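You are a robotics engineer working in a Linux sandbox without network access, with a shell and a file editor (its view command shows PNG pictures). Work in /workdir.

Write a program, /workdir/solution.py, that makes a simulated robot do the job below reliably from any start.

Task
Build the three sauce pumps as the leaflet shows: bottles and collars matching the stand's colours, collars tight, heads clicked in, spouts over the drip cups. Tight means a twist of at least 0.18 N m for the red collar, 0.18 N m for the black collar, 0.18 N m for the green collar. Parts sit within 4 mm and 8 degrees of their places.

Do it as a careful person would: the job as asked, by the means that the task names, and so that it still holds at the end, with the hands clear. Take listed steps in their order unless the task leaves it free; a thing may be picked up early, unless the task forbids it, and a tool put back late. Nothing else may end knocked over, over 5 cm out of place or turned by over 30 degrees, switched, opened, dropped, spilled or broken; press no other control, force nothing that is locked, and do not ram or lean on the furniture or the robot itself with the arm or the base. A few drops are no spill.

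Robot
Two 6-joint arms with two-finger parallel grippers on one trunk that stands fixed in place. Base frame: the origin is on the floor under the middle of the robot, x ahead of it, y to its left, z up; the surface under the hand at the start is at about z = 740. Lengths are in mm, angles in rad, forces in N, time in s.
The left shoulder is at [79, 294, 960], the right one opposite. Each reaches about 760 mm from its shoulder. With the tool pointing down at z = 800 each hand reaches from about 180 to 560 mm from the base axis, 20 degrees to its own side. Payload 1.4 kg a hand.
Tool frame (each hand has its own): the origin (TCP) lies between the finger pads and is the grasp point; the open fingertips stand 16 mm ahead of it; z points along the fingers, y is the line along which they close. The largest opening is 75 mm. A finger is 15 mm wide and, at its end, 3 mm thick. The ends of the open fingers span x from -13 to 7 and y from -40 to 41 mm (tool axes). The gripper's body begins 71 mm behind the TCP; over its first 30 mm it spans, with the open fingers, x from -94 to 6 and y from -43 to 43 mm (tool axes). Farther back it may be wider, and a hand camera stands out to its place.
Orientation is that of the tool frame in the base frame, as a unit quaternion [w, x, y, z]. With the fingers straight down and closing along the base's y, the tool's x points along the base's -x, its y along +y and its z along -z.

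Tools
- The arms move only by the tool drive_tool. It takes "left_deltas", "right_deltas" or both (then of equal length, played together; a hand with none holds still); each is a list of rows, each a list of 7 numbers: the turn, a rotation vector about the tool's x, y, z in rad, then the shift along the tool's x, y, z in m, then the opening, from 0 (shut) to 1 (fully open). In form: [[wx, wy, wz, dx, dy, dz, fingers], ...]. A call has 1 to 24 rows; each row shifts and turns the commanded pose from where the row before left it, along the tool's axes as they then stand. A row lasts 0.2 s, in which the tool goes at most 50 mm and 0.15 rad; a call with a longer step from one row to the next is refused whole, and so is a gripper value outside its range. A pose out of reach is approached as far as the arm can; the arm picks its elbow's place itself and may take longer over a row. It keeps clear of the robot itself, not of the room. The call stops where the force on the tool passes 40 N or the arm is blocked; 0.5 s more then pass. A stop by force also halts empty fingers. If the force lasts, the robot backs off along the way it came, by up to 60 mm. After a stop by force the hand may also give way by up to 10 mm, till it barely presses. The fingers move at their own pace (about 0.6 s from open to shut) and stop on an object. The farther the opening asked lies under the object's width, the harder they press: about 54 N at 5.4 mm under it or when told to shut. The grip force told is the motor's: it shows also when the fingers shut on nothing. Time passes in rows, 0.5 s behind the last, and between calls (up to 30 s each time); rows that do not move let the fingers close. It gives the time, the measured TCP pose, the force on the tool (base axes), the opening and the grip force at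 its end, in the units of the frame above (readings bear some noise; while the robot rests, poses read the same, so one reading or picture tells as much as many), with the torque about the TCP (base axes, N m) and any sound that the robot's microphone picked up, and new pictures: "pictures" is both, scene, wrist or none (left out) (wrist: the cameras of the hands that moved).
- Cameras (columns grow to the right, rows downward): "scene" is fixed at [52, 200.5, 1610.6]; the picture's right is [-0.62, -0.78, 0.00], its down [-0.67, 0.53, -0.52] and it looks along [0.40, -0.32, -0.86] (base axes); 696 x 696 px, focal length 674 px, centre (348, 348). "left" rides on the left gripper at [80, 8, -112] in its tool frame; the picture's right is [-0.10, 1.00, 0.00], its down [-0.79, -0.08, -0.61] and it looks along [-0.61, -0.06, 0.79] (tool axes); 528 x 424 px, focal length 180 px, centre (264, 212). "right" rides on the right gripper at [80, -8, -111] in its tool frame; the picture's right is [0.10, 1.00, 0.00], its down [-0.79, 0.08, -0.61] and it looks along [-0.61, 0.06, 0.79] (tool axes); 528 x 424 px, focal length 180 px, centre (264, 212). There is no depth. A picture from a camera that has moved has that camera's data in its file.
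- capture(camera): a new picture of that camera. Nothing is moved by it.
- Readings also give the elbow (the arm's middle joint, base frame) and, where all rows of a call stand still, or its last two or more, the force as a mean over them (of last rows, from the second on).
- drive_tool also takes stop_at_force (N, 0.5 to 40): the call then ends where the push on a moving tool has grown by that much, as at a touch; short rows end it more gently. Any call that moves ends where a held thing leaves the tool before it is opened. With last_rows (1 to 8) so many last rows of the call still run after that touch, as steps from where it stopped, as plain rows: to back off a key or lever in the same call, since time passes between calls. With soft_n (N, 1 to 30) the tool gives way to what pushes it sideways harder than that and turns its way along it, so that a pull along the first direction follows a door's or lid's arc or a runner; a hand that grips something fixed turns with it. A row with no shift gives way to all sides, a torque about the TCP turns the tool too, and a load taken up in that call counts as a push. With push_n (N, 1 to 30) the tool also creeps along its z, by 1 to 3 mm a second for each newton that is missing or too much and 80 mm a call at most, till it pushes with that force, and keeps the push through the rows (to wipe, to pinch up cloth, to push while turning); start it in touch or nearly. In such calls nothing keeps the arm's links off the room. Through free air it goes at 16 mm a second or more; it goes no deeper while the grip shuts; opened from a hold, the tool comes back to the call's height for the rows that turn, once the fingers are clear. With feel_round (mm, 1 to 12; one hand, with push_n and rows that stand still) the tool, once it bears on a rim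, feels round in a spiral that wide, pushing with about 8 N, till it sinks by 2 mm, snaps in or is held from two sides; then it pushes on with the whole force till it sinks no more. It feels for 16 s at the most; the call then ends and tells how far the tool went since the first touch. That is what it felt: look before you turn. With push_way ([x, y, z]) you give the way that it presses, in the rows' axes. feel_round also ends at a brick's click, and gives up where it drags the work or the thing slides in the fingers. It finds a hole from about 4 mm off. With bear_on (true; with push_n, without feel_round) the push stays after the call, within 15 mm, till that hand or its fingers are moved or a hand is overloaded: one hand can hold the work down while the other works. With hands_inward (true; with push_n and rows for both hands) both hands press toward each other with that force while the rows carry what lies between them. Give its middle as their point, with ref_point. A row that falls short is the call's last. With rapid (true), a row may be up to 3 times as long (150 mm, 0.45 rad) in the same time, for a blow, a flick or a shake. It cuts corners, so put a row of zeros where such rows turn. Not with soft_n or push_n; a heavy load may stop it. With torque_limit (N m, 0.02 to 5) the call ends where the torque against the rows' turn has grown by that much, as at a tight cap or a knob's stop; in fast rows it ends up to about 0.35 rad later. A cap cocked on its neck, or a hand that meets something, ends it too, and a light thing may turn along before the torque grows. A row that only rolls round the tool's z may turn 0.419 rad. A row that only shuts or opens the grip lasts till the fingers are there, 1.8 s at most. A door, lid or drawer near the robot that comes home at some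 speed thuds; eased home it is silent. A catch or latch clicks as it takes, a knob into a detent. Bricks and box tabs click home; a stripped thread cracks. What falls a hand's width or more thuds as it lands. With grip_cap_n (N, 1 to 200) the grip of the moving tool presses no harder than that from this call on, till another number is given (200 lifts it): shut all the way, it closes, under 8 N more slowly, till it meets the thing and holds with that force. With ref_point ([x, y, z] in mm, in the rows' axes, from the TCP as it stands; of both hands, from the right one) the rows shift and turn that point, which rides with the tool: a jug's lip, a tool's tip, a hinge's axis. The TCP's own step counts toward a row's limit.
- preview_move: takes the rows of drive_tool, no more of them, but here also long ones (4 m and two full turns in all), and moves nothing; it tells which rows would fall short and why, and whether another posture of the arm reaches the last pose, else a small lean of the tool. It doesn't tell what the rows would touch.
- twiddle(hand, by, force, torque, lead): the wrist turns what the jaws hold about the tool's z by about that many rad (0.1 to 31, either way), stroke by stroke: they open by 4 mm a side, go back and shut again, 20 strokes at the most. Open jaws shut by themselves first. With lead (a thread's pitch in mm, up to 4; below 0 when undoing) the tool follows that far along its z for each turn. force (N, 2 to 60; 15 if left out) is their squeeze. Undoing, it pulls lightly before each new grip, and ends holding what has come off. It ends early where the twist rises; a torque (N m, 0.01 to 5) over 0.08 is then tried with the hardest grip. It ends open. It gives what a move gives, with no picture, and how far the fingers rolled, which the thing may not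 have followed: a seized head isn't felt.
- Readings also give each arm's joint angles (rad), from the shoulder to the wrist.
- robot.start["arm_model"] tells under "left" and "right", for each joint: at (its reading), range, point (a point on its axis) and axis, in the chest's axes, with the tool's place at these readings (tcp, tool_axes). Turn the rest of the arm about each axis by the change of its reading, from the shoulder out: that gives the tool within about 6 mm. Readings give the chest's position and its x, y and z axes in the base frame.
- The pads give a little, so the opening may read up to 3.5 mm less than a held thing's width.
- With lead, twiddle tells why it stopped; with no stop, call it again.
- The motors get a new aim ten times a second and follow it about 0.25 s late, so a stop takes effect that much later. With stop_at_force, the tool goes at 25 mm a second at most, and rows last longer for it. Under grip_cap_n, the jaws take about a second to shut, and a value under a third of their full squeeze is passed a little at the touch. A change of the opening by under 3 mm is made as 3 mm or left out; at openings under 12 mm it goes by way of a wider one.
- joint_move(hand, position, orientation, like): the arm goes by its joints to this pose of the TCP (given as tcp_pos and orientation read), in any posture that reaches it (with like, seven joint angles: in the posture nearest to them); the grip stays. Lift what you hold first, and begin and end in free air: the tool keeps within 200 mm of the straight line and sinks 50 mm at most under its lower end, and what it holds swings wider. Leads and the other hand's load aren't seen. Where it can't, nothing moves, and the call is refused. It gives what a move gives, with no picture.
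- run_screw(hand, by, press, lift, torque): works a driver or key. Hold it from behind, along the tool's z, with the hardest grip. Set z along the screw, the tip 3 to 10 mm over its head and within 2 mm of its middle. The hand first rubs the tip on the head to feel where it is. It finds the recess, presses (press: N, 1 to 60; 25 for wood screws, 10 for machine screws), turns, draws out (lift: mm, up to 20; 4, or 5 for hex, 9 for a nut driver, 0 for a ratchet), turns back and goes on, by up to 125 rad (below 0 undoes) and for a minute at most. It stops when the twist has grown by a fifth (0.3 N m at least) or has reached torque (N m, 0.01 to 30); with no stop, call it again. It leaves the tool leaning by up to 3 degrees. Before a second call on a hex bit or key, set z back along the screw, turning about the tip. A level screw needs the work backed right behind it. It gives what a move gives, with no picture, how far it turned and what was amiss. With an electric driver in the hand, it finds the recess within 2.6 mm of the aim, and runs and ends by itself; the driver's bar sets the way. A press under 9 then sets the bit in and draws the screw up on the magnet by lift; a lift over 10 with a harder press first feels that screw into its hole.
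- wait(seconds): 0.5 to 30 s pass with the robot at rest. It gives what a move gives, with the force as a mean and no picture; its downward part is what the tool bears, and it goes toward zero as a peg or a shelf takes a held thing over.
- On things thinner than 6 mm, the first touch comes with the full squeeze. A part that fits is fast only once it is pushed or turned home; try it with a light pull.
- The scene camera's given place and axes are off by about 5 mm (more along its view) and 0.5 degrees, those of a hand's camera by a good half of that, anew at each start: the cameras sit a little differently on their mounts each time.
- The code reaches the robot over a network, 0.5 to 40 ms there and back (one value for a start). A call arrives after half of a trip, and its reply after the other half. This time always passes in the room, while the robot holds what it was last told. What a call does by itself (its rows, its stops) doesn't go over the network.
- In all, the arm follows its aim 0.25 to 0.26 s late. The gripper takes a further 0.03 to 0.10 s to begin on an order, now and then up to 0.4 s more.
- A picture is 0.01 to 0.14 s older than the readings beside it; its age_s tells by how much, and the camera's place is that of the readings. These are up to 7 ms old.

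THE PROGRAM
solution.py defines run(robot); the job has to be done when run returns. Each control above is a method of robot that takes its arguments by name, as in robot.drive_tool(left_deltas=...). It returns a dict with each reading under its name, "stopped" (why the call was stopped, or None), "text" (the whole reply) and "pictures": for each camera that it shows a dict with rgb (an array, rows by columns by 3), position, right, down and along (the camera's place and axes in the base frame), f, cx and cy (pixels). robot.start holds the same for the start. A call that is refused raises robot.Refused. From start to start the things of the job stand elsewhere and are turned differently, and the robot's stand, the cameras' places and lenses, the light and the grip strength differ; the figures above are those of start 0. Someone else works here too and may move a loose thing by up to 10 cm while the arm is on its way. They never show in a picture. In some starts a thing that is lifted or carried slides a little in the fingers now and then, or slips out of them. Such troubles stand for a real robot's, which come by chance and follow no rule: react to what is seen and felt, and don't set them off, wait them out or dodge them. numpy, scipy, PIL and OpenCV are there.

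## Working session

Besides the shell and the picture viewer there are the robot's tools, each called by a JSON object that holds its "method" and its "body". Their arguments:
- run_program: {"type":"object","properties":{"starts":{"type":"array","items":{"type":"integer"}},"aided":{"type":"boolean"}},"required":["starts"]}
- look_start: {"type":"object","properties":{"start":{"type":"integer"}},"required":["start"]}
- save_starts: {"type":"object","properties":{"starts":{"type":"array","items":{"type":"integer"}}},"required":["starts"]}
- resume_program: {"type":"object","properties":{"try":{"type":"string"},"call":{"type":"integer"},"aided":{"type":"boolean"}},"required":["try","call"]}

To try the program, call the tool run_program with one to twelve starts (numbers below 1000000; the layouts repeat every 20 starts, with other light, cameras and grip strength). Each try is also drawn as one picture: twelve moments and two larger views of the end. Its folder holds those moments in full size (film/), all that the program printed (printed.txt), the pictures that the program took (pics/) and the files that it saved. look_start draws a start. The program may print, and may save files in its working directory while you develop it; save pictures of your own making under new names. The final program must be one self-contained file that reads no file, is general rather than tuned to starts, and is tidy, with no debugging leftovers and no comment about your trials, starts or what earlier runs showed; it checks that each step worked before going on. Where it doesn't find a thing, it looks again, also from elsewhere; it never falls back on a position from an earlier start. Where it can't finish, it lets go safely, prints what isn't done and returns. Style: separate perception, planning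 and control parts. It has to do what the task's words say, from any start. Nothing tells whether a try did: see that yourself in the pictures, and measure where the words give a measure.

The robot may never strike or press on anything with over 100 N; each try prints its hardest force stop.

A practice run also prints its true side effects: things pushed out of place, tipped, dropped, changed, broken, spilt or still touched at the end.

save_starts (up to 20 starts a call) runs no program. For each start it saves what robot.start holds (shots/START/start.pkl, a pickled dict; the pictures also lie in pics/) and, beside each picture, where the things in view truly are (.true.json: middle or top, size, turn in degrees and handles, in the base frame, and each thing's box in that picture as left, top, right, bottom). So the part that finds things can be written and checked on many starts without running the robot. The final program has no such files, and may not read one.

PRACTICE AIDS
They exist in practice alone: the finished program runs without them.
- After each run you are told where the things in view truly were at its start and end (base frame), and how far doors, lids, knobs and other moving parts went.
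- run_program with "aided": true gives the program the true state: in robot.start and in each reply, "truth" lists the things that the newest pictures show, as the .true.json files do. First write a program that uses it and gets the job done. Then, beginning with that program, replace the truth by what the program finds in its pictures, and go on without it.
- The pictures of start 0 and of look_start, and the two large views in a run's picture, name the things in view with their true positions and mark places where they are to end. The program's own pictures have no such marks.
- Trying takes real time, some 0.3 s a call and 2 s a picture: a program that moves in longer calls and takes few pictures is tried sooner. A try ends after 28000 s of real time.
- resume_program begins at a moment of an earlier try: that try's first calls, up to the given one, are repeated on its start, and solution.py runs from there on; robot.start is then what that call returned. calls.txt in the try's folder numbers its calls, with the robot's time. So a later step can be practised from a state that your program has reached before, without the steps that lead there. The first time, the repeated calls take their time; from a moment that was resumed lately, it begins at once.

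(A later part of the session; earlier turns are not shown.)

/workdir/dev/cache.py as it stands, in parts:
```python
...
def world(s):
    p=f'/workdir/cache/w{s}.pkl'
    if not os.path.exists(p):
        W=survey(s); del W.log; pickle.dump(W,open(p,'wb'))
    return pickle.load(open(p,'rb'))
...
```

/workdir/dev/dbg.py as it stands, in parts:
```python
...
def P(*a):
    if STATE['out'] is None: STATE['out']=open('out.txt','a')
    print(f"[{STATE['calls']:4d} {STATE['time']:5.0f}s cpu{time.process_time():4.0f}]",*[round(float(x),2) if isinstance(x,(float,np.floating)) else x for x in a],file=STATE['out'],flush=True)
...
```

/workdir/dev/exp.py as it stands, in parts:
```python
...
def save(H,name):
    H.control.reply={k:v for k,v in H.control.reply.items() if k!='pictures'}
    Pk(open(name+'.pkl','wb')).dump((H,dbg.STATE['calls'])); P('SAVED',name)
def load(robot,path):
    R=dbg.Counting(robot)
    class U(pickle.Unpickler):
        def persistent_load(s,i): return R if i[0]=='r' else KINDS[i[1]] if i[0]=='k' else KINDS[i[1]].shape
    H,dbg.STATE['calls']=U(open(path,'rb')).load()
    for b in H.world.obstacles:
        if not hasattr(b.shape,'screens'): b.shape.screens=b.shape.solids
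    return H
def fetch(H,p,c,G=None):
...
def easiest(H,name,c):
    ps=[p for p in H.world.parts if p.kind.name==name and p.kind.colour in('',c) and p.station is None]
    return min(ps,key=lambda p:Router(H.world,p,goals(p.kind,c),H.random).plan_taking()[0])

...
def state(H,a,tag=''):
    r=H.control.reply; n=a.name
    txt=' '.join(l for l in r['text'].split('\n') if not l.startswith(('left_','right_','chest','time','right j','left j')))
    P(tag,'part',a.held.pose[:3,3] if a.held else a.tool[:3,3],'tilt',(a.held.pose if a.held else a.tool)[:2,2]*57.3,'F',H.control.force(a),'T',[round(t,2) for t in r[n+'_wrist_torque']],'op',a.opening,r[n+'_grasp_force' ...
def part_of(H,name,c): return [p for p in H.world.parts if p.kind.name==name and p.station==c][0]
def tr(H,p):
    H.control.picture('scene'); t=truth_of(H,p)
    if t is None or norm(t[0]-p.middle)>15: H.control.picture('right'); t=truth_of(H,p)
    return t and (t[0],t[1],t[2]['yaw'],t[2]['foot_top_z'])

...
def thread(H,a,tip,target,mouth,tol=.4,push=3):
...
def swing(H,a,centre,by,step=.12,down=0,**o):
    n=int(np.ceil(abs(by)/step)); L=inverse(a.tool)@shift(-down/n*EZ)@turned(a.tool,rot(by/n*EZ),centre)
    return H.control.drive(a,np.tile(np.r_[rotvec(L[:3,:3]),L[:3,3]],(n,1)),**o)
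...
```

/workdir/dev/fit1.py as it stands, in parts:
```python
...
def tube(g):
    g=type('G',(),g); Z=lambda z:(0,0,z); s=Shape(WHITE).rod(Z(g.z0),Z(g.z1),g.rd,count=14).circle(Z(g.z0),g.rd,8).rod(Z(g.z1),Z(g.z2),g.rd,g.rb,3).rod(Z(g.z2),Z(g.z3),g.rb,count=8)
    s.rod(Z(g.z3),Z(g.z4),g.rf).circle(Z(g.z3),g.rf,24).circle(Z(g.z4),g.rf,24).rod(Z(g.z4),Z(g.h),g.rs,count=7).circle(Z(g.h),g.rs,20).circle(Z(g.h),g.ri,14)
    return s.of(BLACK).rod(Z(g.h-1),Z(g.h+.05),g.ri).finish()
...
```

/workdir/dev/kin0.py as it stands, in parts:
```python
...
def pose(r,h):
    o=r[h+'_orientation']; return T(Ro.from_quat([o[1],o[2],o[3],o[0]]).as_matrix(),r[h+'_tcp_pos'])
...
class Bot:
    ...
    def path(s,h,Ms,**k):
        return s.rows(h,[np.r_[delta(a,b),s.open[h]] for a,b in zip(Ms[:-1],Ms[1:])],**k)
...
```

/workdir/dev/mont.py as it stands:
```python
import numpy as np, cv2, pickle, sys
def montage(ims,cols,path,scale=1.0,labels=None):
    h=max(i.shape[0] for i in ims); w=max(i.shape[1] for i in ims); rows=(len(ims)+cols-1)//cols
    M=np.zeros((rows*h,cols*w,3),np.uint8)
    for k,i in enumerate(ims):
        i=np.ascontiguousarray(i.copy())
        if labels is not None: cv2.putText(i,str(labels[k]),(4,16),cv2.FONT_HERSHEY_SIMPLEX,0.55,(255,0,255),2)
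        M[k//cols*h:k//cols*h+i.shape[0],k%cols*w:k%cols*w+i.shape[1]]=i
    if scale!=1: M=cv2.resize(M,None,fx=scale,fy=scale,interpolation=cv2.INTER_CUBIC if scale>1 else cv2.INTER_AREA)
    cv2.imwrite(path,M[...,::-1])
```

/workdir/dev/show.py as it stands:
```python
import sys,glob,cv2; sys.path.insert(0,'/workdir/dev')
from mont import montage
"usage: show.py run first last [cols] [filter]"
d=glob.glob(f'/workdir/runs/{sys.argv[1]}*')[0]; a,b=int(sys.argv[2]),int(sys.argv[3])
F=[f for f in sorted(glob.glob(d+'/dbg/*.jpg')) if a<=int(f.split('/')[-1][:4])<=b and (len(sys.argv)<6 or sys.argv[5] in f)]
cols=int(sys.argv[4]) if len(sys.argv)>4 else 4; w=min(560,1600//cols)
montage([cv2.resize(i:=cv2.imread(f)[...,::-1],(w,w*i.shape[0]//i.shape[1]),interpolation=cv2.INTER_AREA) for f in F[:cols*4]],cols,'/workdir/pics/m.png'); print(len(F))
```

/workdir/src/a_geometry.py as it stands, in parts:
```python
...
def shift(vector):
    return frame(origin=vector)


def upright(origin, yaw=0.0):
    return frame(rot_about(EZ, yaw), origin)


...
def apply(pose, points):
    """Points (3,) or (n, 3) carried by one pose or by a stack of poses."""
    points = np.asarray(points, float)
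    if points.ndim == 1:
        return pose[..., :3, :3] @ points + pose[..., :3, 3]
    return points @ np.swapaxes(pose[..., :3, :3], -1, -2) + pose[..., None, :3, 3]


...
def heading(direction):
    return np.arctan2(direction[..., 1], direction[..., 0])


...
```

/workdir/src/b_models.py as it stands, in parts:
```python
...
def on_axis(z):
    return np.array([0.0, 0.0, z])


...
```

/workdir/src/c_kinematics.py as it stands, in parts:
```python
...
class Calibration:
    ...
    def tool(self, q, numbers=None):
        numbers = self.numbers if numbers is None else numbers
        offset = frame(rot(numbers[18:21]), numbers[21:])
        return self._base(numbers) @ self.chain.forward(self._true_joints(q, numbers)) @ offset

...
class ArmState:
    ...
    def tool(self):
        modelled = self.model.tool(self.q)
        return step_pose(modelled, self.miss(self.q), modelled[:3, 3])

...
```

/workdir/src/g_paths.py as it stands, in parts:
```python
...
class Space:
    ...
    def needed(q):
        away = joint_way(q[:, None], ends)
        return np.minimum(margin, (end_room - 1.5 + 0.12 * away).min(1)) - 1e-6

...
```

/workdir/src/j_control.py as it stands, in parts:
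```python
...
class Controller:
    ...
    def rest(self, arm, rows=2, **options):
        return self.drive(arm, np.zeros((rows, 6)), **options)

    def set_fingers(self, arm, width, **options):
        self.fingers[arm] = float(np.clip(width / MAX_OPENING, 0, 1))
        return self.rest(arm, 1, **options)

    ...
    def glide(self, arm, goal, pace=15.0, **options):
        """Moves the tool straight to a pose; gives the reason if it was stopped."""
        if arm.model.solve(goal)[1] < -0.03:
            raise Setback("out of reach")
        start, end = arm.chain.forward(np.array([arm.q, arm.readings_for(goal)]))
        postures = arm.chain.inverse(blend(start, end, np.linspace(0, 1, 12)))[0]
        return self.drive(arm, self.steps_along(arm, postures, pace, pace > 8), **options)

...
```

{"method": "resume_program", "body": {"try": "023_start0", "call": 338, "aided": true}}

```text
start 0: the program ran to its end; ended at 357 s after 66 calls; force stops 0; side effects: pu collar chilli is still touched; picture: runs/024_start0/film.png
truly, at the start (base frame, mm): red bottle middle [504.0, 114.0, 802.0], turned 72.0 degrees; pump tube middle [582.0, -368.0, 765.0], turned 13.0 degrees; spring middle [673.0, -444.0, 758.0], turned 175.0 degrees; drip cup middle [320.0, -197.0, 756.0], turned 167.0 degrees; black bottle middle [608.0, 36.0, 802.0], turned 72.0 degrees; pump tube middle [410.0, -356.0, 762.0], turned -51.0 degrees; spring middle [672.0, -324.0, 747.0], turned -90.0 degrees; drip cup middle [469.0, 10.0, 760.0], turned 178.0 degrees; green bottle middle [610.0, 115.0, 802.0], turned -90.0 degrees; pump tube middle [615.0, -500.0, 816.0], turned -90.0 degrees; spring middle [471.0, -542.0, 768.0], turned -133.0 degrees; drip cup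 middle [365.0, 26.0, 760.0], turned -90.0 degrees; red collar middle [359.0, 131.0, 758.0], turned -92.0 degrees; pump head middle [377.0, -428.0, 760.0], turned -178.0 degrees; black collar middle [301.0, -17.0, 748.0], turned 26.0 degrees; pump head middle [383.0, -271.0, 760.0], turned 85.0 degrees
truly, at the end (base frame, mm): red bottle middle [545.0, -110.0, 810.0], turned -2.0 degrees; pump tube middle [584.0, -368.0, 765.0], turned 13.0 degrees; drip cup middle [319.0, -197.0, 756.0], turned 167.0 degrees; black bottle middle [545.0, -190.0, 810.0], turned 89.0 degrees; pump tube middle [545.0, -110.0, 828.0], turned 52.0 degrees; spring middle [672.0, -324.0, 747.0], turned -90.0 degrees; drip cup middle [479.0, -110.0, 768.0], turned 7.0 degrees; green bottle middle [545.0, -269.0, 810.0], turned -90.0 degrees; pump tube middle [545.0, -269.0, 828.0], turned -21.0 degrees; spring middle [471.0, -542.0, 768.0], turned -133.0 degrees; drip cup middle [365.0, 26.0, 760.0], turned -90.0 degrees; red collar middle [545.0, -110.0, 858.0], turned 43.0 degrees; black collar middle [301.0, -17.0, 748.0], turned 26.0 degrees; pump head middle [383.0, -271.0, 760.0], turned 85.0 degrees; green collar middle [430.0, 136.0, 758.0], turned -90.0 degrees; pump head middle [421.0, -500.0, 773.0], turned -90.0 degrees
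```

```bash
cd /workdir; cat runs/024_start0/out.txt | cut -c1-220; grep -iv "^[0-9]* drive_tool {} | right joints allow a turn about the tool's z of: \[[-0-9., ]*\]$" runs/024_start0/replies.txt | head
```

```text
[ 339   336s cpu   1] turn None 177.1 part [ 53.7  77.7 111.4] tilt [ 1.3 24.1] F [5.7 0.1 3.6] T [0.0, 0.04, 0.22] op 41.2 17.7 
[ 341   336s cpu   1]       (array([ 55.,  80., 108.]), 0, 46.0, [850.0, 866.0]) -2.0
[ 342   337s cpu   1] turn None 171.7 part [ 53.7  78.  111.1] tilt [ 3.7 24.2] F [9.4 2.2 4.3] T [-0.07, 0.23, 0.21] op 41.2 18.1 
[ 344   337s cpu   1]       (array([ 55.,  80., 108.]), 0, 46.0, [850.0, 866.0]) -2.0
[ 345   338s cpu   1] turn None 166.1 part [ 53.5  78.2 110.7] tilt [ 5.9 23.8] F [7.8 1.8 5.9] T [-0.05, 0.16, 0.25] op 41.2 16.6 
[ 347   338s cpu   1]       (array([ 55.,  80., 108.]), 0, 46.0, [850.0, 866.0]) -2.0
[ 348   340s cpu   1] turn None 160.3 part [ 54.   79.3 110.4] tilt [ 8.7 22.9] F [8.8 1.9 4.7] T [-0.06, 0.29, 0.42] op 40.6 16.1 
[ 350   340s cpu   1]       (array([ 55.,  80., 108.]), 0, 45.0, [850.0, 866.0]) -2.0
[ 351   341s cpu   1] turn None 155.5 part [ 54.4  80.5 109.6] tilt [10.6 22. ] F [-3.2 -2.2  3.5] T [-0.05, 0.03, 0.49] op 40.9 17.5 
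[ 353   341s cpu   1]       (array([ 55.,  80., 108.]), 0, 45.0, [850.0, 866.0]) -2.0
[ 354   342s cpu   1] turn None 149.5 part [ 55.4  81.1 109.6] tilt [13.2 21. ] F [5.2 1.3 4.5] T [-0.02, 0.1, 0.35] op 41.2 19.3 
[ 356   342s cpu   1]       (array([ 55.,  80., 108.]), 0, 45.0, [850.0, 866.0]) -2.0
[ 357   343s cpu   1] turn None 143.3 part [ 54.4  81.1 109. ] tilt [15.1 19.6] F [3.7 1.8 4.4] T [0.04, 0.1, 0.33] op 41.2 19.1 
[ 359   343s cpu   1]       (array([ 55.,  80., 108.]), 0, 45.0, [850.0, 866.0]) -2.0
[ 360   344s cpu   1] turn None 138.0 part [ 53.4  80.3 108.7] tilt [16.5 17.6] F [3.9 0.8 4.1] T [0.05, 0.23, 0.36] op 40.9 17.4 
[ 362   344s cpu   1]       (array([ 55.,  80., 108.]), 0, 44.0, [850.0, 866.0]) -2.0
[ 363   345s cpu   1] turn None 132.9 part [ 53.   79.4 108.6] tilt [18.2 15.9] F [2.6 0.1 6.5] T [-0.02, 0.33, 0.63] op 40.9 17.7 
[ 365   345s cpu   1]       (array([ 55.,  80., 108.]), 0, 44.0, [850.0, 866.0]) -2.0
[ 366   346s cpu   1] turn None 127.3 part [ 51.6  78.9 108.4] tilt [19.2 14. ] F [-0.8 -2.1  6. ] T [0.13, 0.09, 0.49] op 41.2 18.0 
[ 368   346s cpu   1]       (array([ 55.,  80., 108.]), 0, 44.0, [850.0, 866.0]) -2.0
[ 369   347s cpu   1] turn None 121.0 part [ 49.8  78.3 108.2] tilt [20.4 11.7] F [-3.7 -2.7  6. ] T [0.08, 0.11, 0.33] op 41.5 20.2 
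[ 371   347s cpu   1]       (array([ 55.,  80., 108.]), 0, 44.0, [850.0, 866.0]) -2.0
[ 372   348s cpu   1] turn None 115.0 part [ 48.6  78.2 108.4] tilt [20.9  9.1] F [ 1.8 -0.6  7.8] T [0.09, 0.19, 0.37] op 41.2 18.0 
[ 374   348s cpu   1]       (array([ 55.,  81., 108.]), 0, 44.0, [850.0, 867.0]) -2.0
[ 375   349s cpu   1] turn None 108.7 part [ 48.3  78.5 108.1] tilt [21.9  6.8] F [3.  0.7 7.5] T [0.04, 0.24, 0.18] op 40.6 15.9 
[ 377   349s cpu   1]       (array([ 55.,  80., 108.]), 0, 44.0, [850.0, 866.0]) -2.0
[ 378   350s cpu   1] turn None 104.6 part [ 48.8  79.4 108. ] tilt [22.5  5.2] F [-5.1 -3.6  4.3] T [0.01, 0.18, 0.52] op 40.9 17.6 
[ 380   350s cpu   1]       (array([ 55.,  80., 108.]), 0, 44.0, [850.0, 866.0]) -2.0
[ 381   350s cpu   1] turn None 99.1 part [ 50.4  79.7 108.2] tilt [23.3  2.7] F [ 2.9 -0.7  6. ] T [0.04, 0.17, 0.6] op 41.5 20.1 
[ 383   350s cpu   1]       (array([ 55.,  80., 108.]), 0, 44.0, [850.0, 866.0]) -3.0
[ 384   352s cpu   1] turn None 93.0 part [ 51.8  80.2 108. ] tilt [23.3  0.3] F [-7.9 -5.8  1.3] T [-0.09, 0.01, 0.5] op 41.5 20.0 
[ 386   352s cpu   1]       (array([ 55.,  80., 108.]), 0, 43.0, [850.0, 866.0]) -3.0
[ 387   352s cpu   1] turn None 85.8 part [ 49.5  81.  107.8] tilt [22.8 -2. ] F [-5.3 -4.   3.3] T [0.07, 0.06, 0.28] op 40.9 18.0 
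[ 389   352s cpu   1]       (array([ 55.,  80., 108.]), 0, 43.0, [850.0, 866.0]) -2.0
[ 390   353s cpu   1] turn None 80.9 part [ 48.2  81.6 108. ] tilt [22.2 -4.2] F [-7.  -4.3  2.7] T [0.15, -0.01, 0.44] op 40.6 16.0 
[ 392   353s cpu   1]       (array([ 55.,  80., 108.]), 0, 43.0, [850.0, 866.0]) -2.0
[ 393   354s cpu   1] turn None 75.6 part [ 47.5  81.5 108. ] tilt [21.7 -6.5] F [ 0.5 -0.2  4.9] T [0.12, 0.11, 0.53] op 41.2 18.6 
[ 395   354s cpu   1]       (array([ 55.,  81., 108.]), 0, 43.0, [850.0, 867.0]) -2.0
[ 396   355s cpu   1] turn None 70.1 part [ 47.7  81.6 107.9] tilt [20.7 -8.5] F [-7.5 -3.5  2.8] T [0.11, 0.01, 0.49] op 41.5 20.7 
[ 398   355s cpu   1]       (array([ 55.,  80., 108.]), 0, 43.0, [850.0, 867.0]) -2.0
[ 399   356s cpu   1] turn None 63.4 part [ 47.2  83.1 108.2] tilt [ 19.5 -10.7] F [-4.8 -3.4  1.4] T [0.06, 0.1, 0.34] op 41.2 18.9 
[ 401   356s cpu   1]       (array([ 55.,  80., 108.]), 0, 43.0, [850.0, 866.0]) -2.0
[ 402   357s cpu   1] turn None 56.9 part [ 48.6  83.3 108.5] tilt [ 18.4 -12.4] F [-7.6 -3.5 -0.5] T [0.13, -0.02, 0.23] op 40.6 16.0 
[ 404   357s cpu   2]       (array([ 55.,  80., 108.]), 0, 43.0, [850.0, 866.0]) -2.0
```

```bash
cd /workdir; cat > solution.py <<'E'
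import sys; sys.path[:0]=['/workdir/src','/workdir/dev']
from exp import *
def run(robot):
    H=load(robot,'/workdir/runs/023_start0/stop.pkl'); C=H.control; a=H.world.arms[1]; p=part_of(H,'collar','red'); b=part_of(H,'bottle','red')
    for cap in (26,32,40,48,200):
        C.set_fingers(a,0,grip_cap_n=cap); C.rest(a)
        for k in range(4):
            st=swing(H,a,apply(a.tool,(-1,0,6)),-.1,step=.05); state(H,a,f'cap {cap} turn {st} {heading(a.tool[:3,1])/DEG:.1f}'); P('     ',tr(H,p),tr(H,b)[2])
E
```

```text
(no output)
```

{"method": "resume_program", "body": {"try": "023_start0", "call": 338, "aided": true}}

```text
start 0: the program ran to its end; ended at 365 s after 70 calls; force stops 0; side effects: pu bottle chilli is still touched; pu collar chilli is still touched; picture: runs/025_start0/film.png
truly, at the start (base frame, mm): red bottle middle [504.0, 114.0, 802.0], turned 72.0 degrees; pump tube middle [582.0, -368.0, 765.0], turned 13.0 degrees; spring middle [673.0, -444.0, 758.0], turned 175.0 degrees; drip cup middle [320.0, -197.0, 756.0], turned 167.0 degrees; black bottle middle [608.0, 36.0, 802.0], turned 72.0 degrees; pump tube middle [410.0, -356.0, 762.0], turned -51.0 degrees; spring middle [672.0, -324.0, 747.0], turned -90.0 degrees; drip cup middle [469.0, 10.0, 760.0], turned 178.0 degrees; green bottle middle [610.0, 115.0, 802.0], turned -90.0 degrees; pump tube middle [615.0, -500.0, 816.0], turned -90.0 degrees; spring middle [471.0, -542.0, 768.0], turned -133.0 degrees; drip cup middle [365.0, 26.0, 760.0], turned -90.0 degrees; red collar middle [359.0, 131.0, 758.0], turned -92.0 degrees; pump head middle [377.0, -428.0, 760.0], turned -178.0 degrees; black collar middle [301.0, -17.0, 748.0], turned 26.0 degrees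; pump head middle [383.0, -271.0, 760.0], turned 85.0 degrees
truly, at the end (base frame, mm): red bottle middle [545.0, -109.0, 810.0], turned -3.0 degrees; pump tube middle [584.0, -368.0, 765.0], turned 13.0 degrees; drip cup middle [319.0, -197.0, 756.0], turned 167.0 degrees; black bottle middle [545.0, -190.0, 810.0], turned 89.0 degrees; pump tube middle [545.0, -109.0, 828.0], turned 51.0 degrees; spring middle [672.0, -324.0, 747.0], turned -90.0 degrees; drip cup middle [479.0, -110.0, 768.0], turned 7.0 degrees; green bottle middle [544.0, -269.0, 810.0], turned -90.0 degrees; pump tube middle [545.0, -269.0, 828.0], turned -21.0 degrees; drip cup middle [365.0, 26.0, 760.0], turned -90.0 degrees; red collar middle [545.0, -109.0, 859.0], turned 35.0 degrees; pump head middle [377.0, -427.0, 760.0], turned -178.0 degrees; black collar middle [301.0, -17.0, 748.0], turned 26.0 degrees; pump head middle [383.0, -271.0, 760.0], turned 85.0 degrees; green collar middle [430.0, 136.0, 758.0], turned -90.0 degrees; pump stand middle [510.0, -190.0, 772.0], turned -90.0 degrees
```

```bash
cd /workdir; cat runs/025_start0/out.txt | cut -c1-240
```

```text
[ 341   338s cpu   1] cap 26 turn None 177.1 part [ 53.7  77.8 111.1] tilt [ 1.3 24. ] F [-10.4  -4.2   0.3] T [0.07, -0.05, 0.36] op 41.2 25.7 
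[ 343   338s cpu   1]       (array([ 55.,  80., 108.]), 0, 46.0, [850.0, 866.0]) -2.0
[ 344   339s cpu   1] cap 26 turn None 172.1 part [ 53.8  78.9 111.3] tilt [ 3.7 24.1] F [8.7 0.9 5.5] T [-0.03, 0.13, 0.48] op 41.2 26.2 
[ 346   339s cpu   1]       (array([ 55.,  80., 108.]), 0, 45.0, [850.0, 866.0]) -2.0
[ 347   340s cpu   1] cap 26 turn None 166.7 part [ 53.   78.2 110.7] tilt [ 5.7 23.4] F [5.9 0.  4.7] T [-0.01, 0.12, 0.42] op 40.9 25.3 
[ 349   340s cpu   1]       (array([ 55.,  80., 108.]), 0, 45.0, [850.0, 866.0]) -2.0
[ 350   341s cpu   1] cap 26 turn None 160.9 part [ 53.8  79.  110.2] tilt [ 8.4 23.2] F [4.8 0.7 6. ] T [-0.03, 0.16, 0.39] op 40.6 24.1 
[ 352   341s cpu   1]       (array([ 55.,  80., 108.]), 0, 45.0, [850.0, 866.0]) -2.0
[ 355   344s cpu   1] cap 32 turn None 156.4 part [ 53.9  79.3 110.1] tilt [10.7 22.3] F [6.6 1.  6.3] T [-0.08, 0.33, 0.69] op 40.6 32.3 
[ 357   344s cpu   1]       (array([ 55.,  80., 108.]), 0, 42.0, [850.0, 866.0]) -3.0
[ 358   345s cpu   1] cap 32 turn None 152.0 part [ 54.2  79.5 110.1] tilt [12.4 21.2] F [5.3 0.1 6.3] T [-0.02, 0.19, 0.77] op 40.6 31.6 
[ 360   345s cpu   1]       (array([ 55.,  80., 108.]), 0, 40.0, [850.0, 866.0]) -3.0
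[ 361   346s cpu   1] cap 32 turn None 144.8 part [ 55.9  80.  109.5] tilt [15.  19.7] F [-5.3 -2.5  3.2] T [-0.07, -0.1, 0.4] op 40.9 34.7 
[ 363   346s cpu   1]       (array([ 55.,  80., 108.]), 0, 39.0, [850.0, 866.0]) -3.0
[ 364   347s cpu   1] cap 32 turn None 139.0 part [ 55.5  81.2 109.5] tilt [16.6 18.2] F [7.4 1.4 4.6] T [0.02, 0.25, 0.58] op 40.9 33.3 
[ 366   347s cpu   1]       (array([ 55.,  80., 108.]), 0, 39.0, [850.0, 866.0]) -2.0
[ 369   350s cpu   1] cap 40 turn None 132.1 part [ 53.3  80.3 108.8] tilt [18.2 15.9] F [-5.4 -4.4  3.5] T [0.16, 0.11, 0.41] op 40.6 32.7 
[ 371   350s cpu   1]       (array([ 55.,  80., 108.]), 0, 39.0, [850.0, 866.0]) -2.0
[ 372   350s cpu   1] cap 40 turn None 128.3 part [ 53.4  80.2 108.6] tilt [19.4 14.3] F [4.7 0.4 7.9] T [-0.02, 0.32, 0.74] op 40.6 31.5 
[ 374   350s cpu   1]       (array([ 55.,  80., 108.]), 0, 39.0, [850.0, 866.0]) -3.0
[ 375   352s cpu   1] cap 40 turn None 123.8 part [ 54.3  80.3 109.1] tilt [20.9 12.4] F [7.  0.5 5.4] T [0.01, 0.36, 0.85] op 40.6 33.2 
[ 377   352s cpu   1]       (array([ 55.,  80., 108.]), 0, 39.0, [850.0, 866.0]) -3.0
[ 378   353s cpu   1] cap 40 turn None 116.9 part [ 52.2  80.2 108.4] tilt [21.6  9.7] F [ 0.1 -1.9  5.6] T [0.11, 0.18, 0.7] op 41.2 34.4 
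[ 380   353s cpu   1]       (array([ 55.,  81., 108.]), 0, 39.0, [850.0, 866.0]) -3.0
[ 383   356s cpu   1] cap 48 turn None 111.2 part [ 50.5  79.7 108.6] tilt [22.1  7.4] F [-1.3 -2.5  5.3] T [0.13, 0.12, 0.67] op 40.9 42.3 
[ 385   356s cpu   1]       (array([ 55.,  81., 108.]), 0, 38.0, [850.0, 867.0]) -3.0
[ 386   357s cpu   1] cap 48 turn None 104.5 part [ 52.5  80.6 108.7] tilt [23.   4.9] F [-5.7 -4.5  2.6] T [0.1, 0.03, 0.52] op 40.3 40.1 
[ 388   357s cpu   1]       (array([ 55.,  80., 108.]), 0, 38.0, [850.0, 867.0]) -2.0
[ 389   358s cpu   1] cap 48 turn None 101.1 part [ 53.   81.2 108.6] tilt [23.6  3.2] F [-6.5 -7.2  2.5] T [0.2, 0.17, 0.98] op 40.6 40.5 
[ 391   358s cpu   1]       (array([ 55.,  81., 108.]), 0, 38.0, [850.0, 867.0]) -3.0
[ 392   359s cpu   1] cap 48 turn None 95.1 part [ 51.9  81.  108.6] tilt [23.3  0.6] F [-3.7 -3.9  3.1] T [0.07, 0.12, 0.93] op 40.9 42.1 
[ 394   359s cpu   1]       (array([ 55.,  81., 108.]), 0, 37.0, [850.0, 867.0]) -3.0
[ 397   362s cpu   1] cap 200 turn None 90.0 part [ 50.9  81.5 108.7] tilt [22.9 -1.5] F [-7.8 -5.2  2.8] T [0.21, 0.17, 1.02] op 40.9 53.9 
[ 399   362s cpu   1]       (array([ 55.,  81., 109.]), 0, 35.0, [850.0, 867.0]) -3.0
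[ 400   363s cpu   1] cap 200 turn None 84.1 part [ 49.8  81.8 108.9] tilt [22.4 -3.8] F [-4.4 -5.2  3.4] T [0.24, 0.1, 1.03] op 40.9 54.0 
[ 402   363s cpu   1]       (array([ 55.,  81., 109.]), 0, 35.0, [850.0, 867.0]) -3.0
[ 403   364s cpu   1] cap 200 turn None 76.1 part [ 49.6  82.6 109.2] tilt [21.4 -6.5] F [-6.4 -4.   2.2] T [0.2, 0.13, 0.54] op 40.6 52.3 
[ 405   364s cpu   1]       (array([ 55.,  81., 109.]), 0, 35.0, [850.0, 867.0]) -2.0
[ 406   365s cpu   1] cap 200 turn None 72.8 part [ 48.9  83.4 109.3] tilt [20.4 -8. ] F [-5.9 -6.6  1.6] T [0.39, 0.04, 1.16] op 40.3 51.2 
[ 408   365s cpu   1]       (array([ 55.,  81., 109.]), 1, 35.0, [850.0, 867.0]) -3.0
```

```bash
cd /workdir; grep -ci "sound\|crack" runs/025_start0/replies.txt
cat > solution.py <<'E'
import sys; sys.path[:0]=['/workdir/src','/workdir/dev']
from exp import *
def run(robot):
    H=load(robot,'/workdir/runs/023_start0/stop.pkl'); C=H.control; a=H.world.arms[1]; p=part_of(H,'collar','red'); b=part_of(H,'bottle','red'); tube=part_of(H,'tube','red')
    swing(H,a,apply(a.tool,(-1,0,6)),-.6,step=.1); C.set_fingers(a,52); C.rest(a); C.glide(a,a.tool@shift(-60*EZ)); p.pose=upright((55.3,80,100)); tube.pose=upright((55.3,80,18.6))
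    s=easiest(H,'spring','red'); a,h,V=fetch(H,s,'red'); H.saved=(a,h,s); save(H,'spring')
    tip=on_axis(0 if s.pose[2,2]>0 else SPRING_HEIGHT)
    P(thread(H,a,tip,tube,on_axis(TUBE_HEIGHT))); save(H,'threaded')
E
```

```text
0
```

{"method": "resume_program", "body": {"try": "023_start0", "call": 338, "aided": true}}

```text
start 0: the program ran to its end; ended at 407 s after 96 calls; force stops 0; side effects: pu spring2 is still touched; picture: runs/026_start0/film.png
truly, at the start (base frame, mm): red bottle middle [504.0, 114.0, 802.0], turned 72.0 degrees; pump tube middle [582.0, -368.0, 765.0], turned 13.0 degrees; spring middle [673.0, -444.0, 758.0], turned 175.0 degrees; drip cup middle [320.0, -197.0, 756.0], turned 167.0 degrees; black bottle middle [608.0, 36.0, 802.0], turned 72.0 degrees; pump tube middle [410.0, -356.0, 762.0], turned -51.0 degrees; spring middle [672.0, -324.0, 747.0], turned -90.0 degrees; drip cup middle [469.0, 10.0, 760.0], turned 178.0 degrees; green bottle middle [610.0, 115.0, 802.0], turned -90.0 degrees; pump tube middle [615.0, -500.0, 816.0], turned -90.0 degrees; spring middle [471.0, -542.0, 768.0], turned -133.0 degrees; drip cup middle [365.0, 26.0, 760.0], turned -90.0 degrees; red collar middle [359.0, 131.0, 758.0], turned -92.0 degrees; pump head middle [377.0, -428.0, 760.0], turned -178.0 degrees; black collar middle [301.0, -17.0, 748.0], turned 26.0 degrees; pump head middle [383.0, -271.0, 760.0], turned 85.0 degrees
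truly, at the end (base frame, mm): red bottle middle [545.0, -110.0, 810.0], turned -1.0 degrees; pump tube middle [584.0, -368.0, 765.0], turned 13.0 degrees; drip cup middle [319.0, -197.0, 756.0], turned 167.0 degrees; black bottle middle [545.0, -190.0, 810.0], turned 89.0 degrees; pump tube middle [545.0, -110.0, 828.0], turned 54.0 degrees; spring middle [672.0, -324.0, 747.0], turned -90.0 degrees; drip cup middle [479.0, -110.0, 768.0], turned 8.0 degrees; green bottle middle [545.0, -269.0, 810.0], turned -90.0 degrees; pump tube middle [545.0, -269.0, 828.0], turned -21.0 degrees; spring middle [539.0, -102.0, 903.0], turned 143.0 degrees; drip cup middle [365.0, 26.0, 760.0], turned -90.0 degrees; red collar middle [545.0, -110.0, 858.0], turned 47.0 degrees; black collar middle [301.0, -17.0, 748.0], turned 26.0 degrees; pump head middle [383.0, -271.0, 760.0], turned 85.0 degrees; green collar middle [430.0, 136.0, 758.0], turned -90.0 degrees; pump stand middle [510.0, -190.0, 772.0], turned -90.0 degrees
```

```bash
cd /workdir; cat runs/026_start0/out.txt | cut -c1-200; python dev/show.py 026 0 999 4
```

```text
[ 342   340s cpu   4] PLAN spring red 1.58 r(-22,-355,42 w14 tilt30) r(52,83,157 w14 tilt30)
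[ 346   354s cpu   5]   look 290 0.55 [-0.1  0.2  0.2  0.9  1.9  0.2]
[ 347   354s cpu   5]   refit spring [ 0.8 -1.4  0.   0.8  1.2 -1.9] 40 0.41
[ 350   356s cpu   5]   look 193 0.55 [-0.  -0.  -0.4 -1.  -1.   0.3]
[ 350   356s cpu   5]   refit spring [-1.2 -0.5 -0.   0.2 -0.7  0.6] 22 0.5
[ 350   356s cpu   5] at grip None [-1.  -0.1  0.4  0.8  1.5 -1.1]
[ 354   360s cpu   5] shut 13.0 13.7 16.7
[ 355   360s cpu   5]   look 180 0.55 [-0.   0.1  0.  -0.4  0.3 -0.5]
[ 355   360s cpu   5]   in hand spring [-0.2 -0.8 -0.1 -0.4  0.1 -0.3] 22 0.35
[ 355   360s cpu   5]   depth -0.52 [ 0.  -0.1 -1. ]
[ 357   361s cpu   5]   look 376 0.52 [ 0.1 -0.   0.2  0.8  0.7 -0.4]
[ 357   361s cpu   5]   in hand spring [-0.4 -1.  -0.3  0.2  0.4  0.1] 25 0.49
[ 357   361s cpu   5] lifted None 13.0
[ 357   361s cpu   5] LEAVE 0.69 r(52,84,157 w14 tilt32)
[ 360   372s cpu   5]   look 403 0.69 [ 0.1  0.1 -0.1  1.5 -0.4  0.1]
[ 360   372s cpu   5]   in hand spring [-0.3  2.5 -0.2  0.4  0.2  0.2] 25 0.58
[ 360   372s cpu   5] SAVED spring
[ 362   373s cpu   5]   look 395 0.7 [ 0.1  0.2  0.2 -0.1  1.  -0.6]
[ 362   373s cpu   5]   in hand spring [-0.2  4.1 -0.1 -0.8 -0.2 -0.5] 25 0.66
[ 362   373s cpu   5]   seated tube [ 1.6 -1.3  0. ] 22 0.69
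[ 362   373s cpu   5] MISS aim [ 0.3  0.5 -1.3]
[ 364   374s cpu   6]   look 370 0.72 [ 0.   0.1 -0.   0.5 -0.   0.4]
[ 364   374s cpu   6]   in hand spring [-0.2  0.8 -0.1 -0.1 -0.  -0.1] 29 0.67
[ 364   374s cpu   6]   seated tube [-0.1 -0.2  0. ] 19 0.57
[ 364   374s cpu   6] MISS aim [-0.7  0.2 -5.1]
[ 366   375s cpu   6]   look 361 0.7 [ 0.   0.1  0.  -0.   0.4 -0.2]
[ 366   375s cpu   6]   in hand spring [-0.3  0.  -0.1  0.   0.   0. ] 27 0.69
[ 366   375s cpu   6]   seated tube [ 0.   0.4 -0. ] 17 0.55
[ 366   375s cpu   6] MISS aim [-0.3  0.4 -1.7]
[ 368   376s cpu   6]   look 358 0.69 [-0.   0.1 -0.   0.3 -0.1 -0.6]
[ 368   376s cpu   6]   in hand spring [-0.2 -0.8 -0.1 -0.  -0.  -0. ] 26 0.59
[ 368   376s cpu   6]   seated tube [-0.   0.1  0. ] 19 0.58
[ 368   376s cpu   6] MISS aim [ 0.7  0.7 -1.6]
[ 370   377s cpu   6]   look 364 0.69 [-0.1 -0.1 -0.2  0.6 -1.6  0.3]
[ 370   377s cpu   6]   in hand spring [ 0.  -0.6  0.  -0.1  0.  -0.1] 28 0.61
[ 370   377s cpu   6]   seated tube [0.5 0.4 0. ] 20 0.57
[ 370   377s cpu   6] MISS aim [ 0.3  0.7 -2.8]
[ 371   378s cpu   6] pushed part [ 60.8  77.3 134.2] tilt [-0.6  0.1] F [1.8 1.4 3.4] T [0.08, 0.14, 0.01] op 12.7 26.5 
[ 373   378s cpu   6] (array([ 58.,  81., 156.]), 5, 140.0, [887.0, 925.0]) (array([56., 80., 78.]), 1, 54.0, [768.0, 889.0])
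[ 374   378s cpu   6]   look 364 0.71 [ 0.1 -0.   0.2 -0.2  1.   1.5]
[ 374   378s cpu   6]   in hand spring [-0.2  0.1 -0.1 -0.  -0.  -0. ] 21 0.76
[ 374   378s cpu   6]   seated tube [-1.4 -0.5 -0. ] 13 0.49
[ 374   378s cpu   6] MISS pushed [-4.6  0.5  2.3]
[ 374   378s cpu   6]   depth 2.33 [-0.1  0.1 -1. ]
[ 377   380s cpu   6]   look 369 0.67 [-0.  -0.  -0.2  0.6 -0.9 -1.1]
[ 377   380s cpu   6]   in hand spring [-0.3 -1.2 -0.1  0.2 -0.1  0.2] 25 0.7
[ 377   380s cpu   6]   seated tube [-0.6 -0.7 -0. ] 7 0.66
[ 377   380s cpu   6] MISS aim [-2.   0.5  0.2]
[ 379   381s cpu   6]   look 374 0.68 [-0.   0.1 -0.   0.  -0.5 -0.5]
[ 379   381s cpu   6]   in hand spring [-0.1  0.5 -0.1  0.2  0.1  0.2] 24 0.53
[ 379   381s cpu   6]   seated tube [1.5 0.1 0. ] 21 0.69
[ 379   381s cpu   6] MISS aim [ 3.   0.5 -0.8]
[ 381   382s cpu   6]   look 365 0.7 [ 0.1  0.   0.  -0.   0.4  0.6]
[ 381   382s cpu   6]   in hand spring [-0.3  3.4 -0.2  0.   0.1  0. ] 24 0.55
[ 381   382s cpu   6]   seated tube [0.3 0.3 0. ] 23 0.48
[ 381   382s cpu   6] MISS aim [ 1.2  1.1 -2.8]
[ 383   382s cpu   7]   look 353 0.68 [ 0.1  0.   0.1 -0.1  1.3  0.2]
[ 383   382s cpu   7]   in hand spring [-0.7  1.8 -0.3  0.3  0.3  0.2] 22 0.45
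[ 383   382s cpu   7]   seated tube [-0.1 -1.   0. ] 24 0.62
[ 383   382s cpu   7] MISS aim [-1.2 -1.1 -4.6]
[ 385   384s cpu   7]   look 345 0.68 [-0.   0.   0.1 -0.2  0.5 -0.3]
[ 385   384s cpu   7]   in hand spring [-0.3  0.5 -0.1  0.1 -0.1  0.1] 19 0.61
[ 385   384s cpu   7]   seated tube [-0.5  0.2  0. ] 23 0.6
[ 385   384s cpu   7] MISS aim [-1.   0.  -2.2]
[ 386   385s cpu   7] pushed part [ 59.3  77.6 136.9] tilt [-0.2  1.2] F [-0.8  0.3  3.1] T [0.05, 0.19, -0.02] op 12.7 26.4 
[ 388   385s cpu   7] (array([ 55.,  82., 156.]), 10, 140.0, [886.0, 925.0]) (array([56., 80., 78.]), 0, 54.0, [768.0, 888.0])
[ 389   385s cpu   7]   look 344 0.7 [-0.1 -0.  -0.  -0.2 -0.2  0.6]
[ 389   385s cpu   7]   in hand spring [ 0.2 -1.1  0.1 -0.2 -0.2 -0.1] 21 0.65
[ 389   385s cpu   7]   seated tube [1.8 0.2 0. ] 18 0.57
[ 389   385s cpu   7] MISS pushed [-0.   0.4  0.4]
[ 389   385s cpu   7]   depth 0.45 [-0.1  0.1 -1. ]
[ 392   387s cpu   7]   look 345 0.72 [ 0.   0.  -0.1 -0.  -0.2 -0.7]
[ 392   387s cpu   7]   in hand spring [-0.  -1.3 -0.  -0.  -0.  -0. ] 21 0.58
[ 392   387s cpu   7]   seated tube [-0.8  0.6  0. ] 15 0.52
[ 392   387s cpu   7] MISS aim [-0.4  0.2 -0. ]
[ 394   388s cpu   7]   look 344 0.71 [-0.   0.  -0.1  0.6 -1.5 -0.4]
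[ 394   388s cpu   7]   in hand spring [ 0.2  0.3  0.1  0.  -0.   0. ] 20 0.57
[ 394   388s cpu   7]   seated tube [-0.4  0.2  0. ] 17 0.62
[ 394   388s cpu   7] MISS aim [ 0.3  1.1 -1.1]
[ 396   388s cpu   7]   look 348 0.7 [ 0.1 -0.   0.   0.3  0.4  0.2]
[ 396   388s cpu   7]   in hand spring [-0.4  1.7 -0.2  0.1  0.2  0. ] 21 0.61
[ 396   388s cpu   7]   seated tube [-0.  -0.9  0. ] 20 0.6
[ 396   388s cpu   7] MISS aim [-0.8  0.1 -3.6]
[ 398   389s cpu   7]   look 349 0.71 [ 0.1  0.1  0.2 -0.6  1.2  0.1]
[ 398   389s cpu   7]   in hand spring [-1.   4.4 -0.3  0.4  0.5  0.2] 21 0.6
[ 398   389s cpu   7]   seated tube [ 0.1 -0.3  0. ] 27 0.62
[ 398   389s cpu   7] MISS aim [-0.9  0.3 -4.6]
[ 400   390s cpu   7]   look 340 0.7 [-0.  -0.1 -0.1  0.1 -0.2  0.1]
[ 400   390s cpu   8]   in hand spring [-0.1  1.7 -0.  -0.5 -0.2 -0.3] 20 0.72
[ 400   390s cpu   8]   seated tube [0.1 0.7 0. ] 26 0.73
[ 400   390s cpu   8] MISS aim [-0.8  1.1 -4. ]
[ 401   392s cpu   8] pushed part [ 61.   77.5 137.8] tilt [-1.5  1.5] F [-1.3  0.1  2.8] T [-0.03, -0.06, -0.03] op 12.7 25.5 
[ 403   392s cpu   8] (array([ 56.,  84., 156.]), 15, 140.0, [887.0, 926.0]) (array([56., 80., 78.]), 1, 54.0, [768.0, 889.0])
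[ 404   392s cpu   8]   look 342 0.68 [-0.1 -0.   0.  -0.2  0.4  0.6]
[ 404   392s cpu   8]   in hand spring [-0.3 -0.3 -0.1 -0.1 -0.1 -0.1] 21 0.63
[ 404   392s cpu   8]   seated tube [ 2.  -0.3  0. ] 24 0.76
[ 404   392s cpu   8] MISS pushed [-0.5  0.7 -0.4]
[ 404   392s cpu   8]   depth -0.37 [-0.1  0.2 -1. ]
[ 407   394s cpu   8]   look 341 0.7 [-0.  -0.   0.1 -0.3  0.2 -0.6]
[ 407   394s cpu   8]   in hand spring [-0.3  0.3 -0.1  0.  -0.   0. ] 20 0.71
[ 407   394s cpu   8]   seated tube [-1.8  0.5  0. ] 24 0.74
[ 407   394s cpu   8] MISS aim [-0.4  0.6 -0.5]
[ 409   395s cpu   8]   look 334 0.7 [-0.   0.1 -0.   0.2 -0.7 -0.4]
[ 409   395s cpu   8]   in hand spring [ 0.1  0.7  0.  -0.  -0.1  0. ] 21 0.69
[ 409   395s cpu   8]   seated tube [-0.4  0.5  0. ] 20 0.74
[ 409   395s cpu   8] MISS aim [-0.5  1.  -2.1]
[ 411   396s cpu   8]   look 329 0.7 [ 0.1 -0.  -0.  -0.   0.4  0.4]
[ 411   396s cpu   8]   in hand spring [-1.1  5.6 -0.2  0.3  0.4  0.2] 24 0.53
[ 411   396s cpu   8]   seated tube [ 0.4 -0.7  0. ] 28 0.74
[ 411   396s cpu   8] MISS aim [-0.9  0.8 -3.5]
[ 413   397s cpu   8]   look 334 0.68 [-0.1 -0.1 -0.  -0.5 -0.4  0.3]
[ 413   397s cpu   8]   in hand spring [-0.4  2.2 -0.1  0.1  0.2  0. ] 23 0.52
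[ 413   397s cpu   8]   seated tube [-0.6 -0.   0. ] 26 0.73
[ 413   397s cpu   8] MISS aim [-1.4  2.  -5.2]
[ 415   398s cpu   8]   look 326 0.7 [-0.1 -0.   0.  -0.6  0.2 -0.7]
[ 415   398s cpu   8]   in hand spring [-0.1  2.6 -0.   0.  -0.3  0.1] 25 0.59
[ 415   398s cpu   8]   seated tube [-0.2 -0.1  0. ] 29 0.8
[ 415   398s cpu   8] MISS aim [-0.5  1.  -0.8]
[ 416   399s cpu   8] pushed part [ 57.9  77.5 136.7] tilt [-1.5  1.8] F [3.8 2.9 4.2] T [-0.01, 0.07, -0.02] op 12.7 25.4 
[ 418   399s cpu   8] (array([ 53.,  86., 157.]), 26, 141.0, [887.0, 927.0]) (array([56., 80., 78.]), 0, 54.0, [768.0, 888.0])
[ 419   399s cpu   8]   look 327 0.7 [ 0.  -0.  -0.   0.1 -0.1  0.7]
[ 419   399s cpu   8]   in hand spring [ 0.1 -0.7  0.  -0.2 -0.2 -0.1] 23 0.67
[ 419   399s cpu   8]   seated tube [0.6 0.  0. ] 27 0.83
[ 419   399s cpu   8] MISS pushed [-0.   0.7  0.6]
[ 419   399s cpu   8]   depth 0.56 [-0.2  0.3 -0.9]
[ 422   401s cpu   9]   look 331 0.71 [ 0.  -0.1  0.  -0.7  0.1 -0.2]
[ 422   401s cpu   9]   in hand spring [-0.2  4.1 -0.   0.3  0.   0.2] 26 0.64
[ 422   401s cpu   9]   seated tube [-0.6  0.1  0. ] 28 0.71
[ 422   401s cpu   9] MISS aim [-0.9  1.3 -1.9]
[ 424   402s cpu   9]   look 318 0.69 [-0.1 -0.1 -0.  -0.4 -0.1 -0.2]
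[ 424   402s cpu   9]   in hand spring [ 0.2  1.9 -0.  -0.1 -0.1 -0. ] 27 0.57
[ 424   402s cpu   9]   seated tube [-0.2  0.   0. ] 31 0.75
[ 424   402s cpu   9] MISS aim [-0.8  1.3 -1.5]
[ 426   403s cpu   9]   look 325 0.69 [-0.  -0.1  0.  -0.1 -0.1 -0.4]
[ 426   403s cpu   9]   in hand spring [-0.2  4.5 -0.   0.5  0.2  0.3] 26 0.5
[ 426   403s cpu   9]   seated tube [-0.3 -0.1  0. ] 36 0.81
[ 426   403s cpu   9] MISS aim [-1.5  2.1 -3.6]
[ 428   404s cpu   9]   look 324 0.67 [-0.  -0.  -0.  -0.6 -0.3 -0.1]
[ 428   404s cpu   9]   in hand spring [ 0.4  3.4 -0.1  0.7 -0.   0.5] 30 0.36
[ 428   404s cpu   9]   seated tube [0.1 0.4 0. ] 34 0.75
[ 428   404s cpu   9] MISS aim [-1.   2.3 -2.2]
[ 430   405s cpu   9]   look 312 0.67 [-0.2  0.1  0.  -1.5 -0.8 -1. ]
[ 430   405s cpu   9]   in hand spring [ 0.1  1.6 -0.   0.2  0.1  0.1] 32 0.38
[ 430   405s cpu   9]   seated tube [ 0.  -0.2  0. ] 34 0.77
[ 430   405s cpu   9] MISS aim [-0.5  1.5 -0.8]
[ 431   406s cpu   9] pushed part [ 55.8  76.5 130. ] tilt [-0.8  1.6] F [3.3 1.8 0.6] T [-0.04, 0.0, -0.03] op 12.7 25.3 
[ 433   406s cpu   9] (array([ 49.,  88., 153.]), 41, 143.0, [884.0, 922.0]) (array([55., 80., 78.]), 0, 54.0, [768.0, 888.0])
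[ 434   406s cpu   9]   look 313 0.7 [ 0.1 -0.  -0.  -0.   0.   0. ]
[ 434   406s cpu   9]   in hand spring [ 0.  -0.6 -0.  -1.3 -0.2 -0.9] 18 0.32
[ 434   406s cpu   9]   seated tube [-0.2 -0.2  0. ] 34 0.76
[ 434   406s cpu   9] MISS pushed [1.8 0.9 7. ]
[ 434   406s cpu   9] True
[ 434   406s cpu   9] SAVED threaded
33
```

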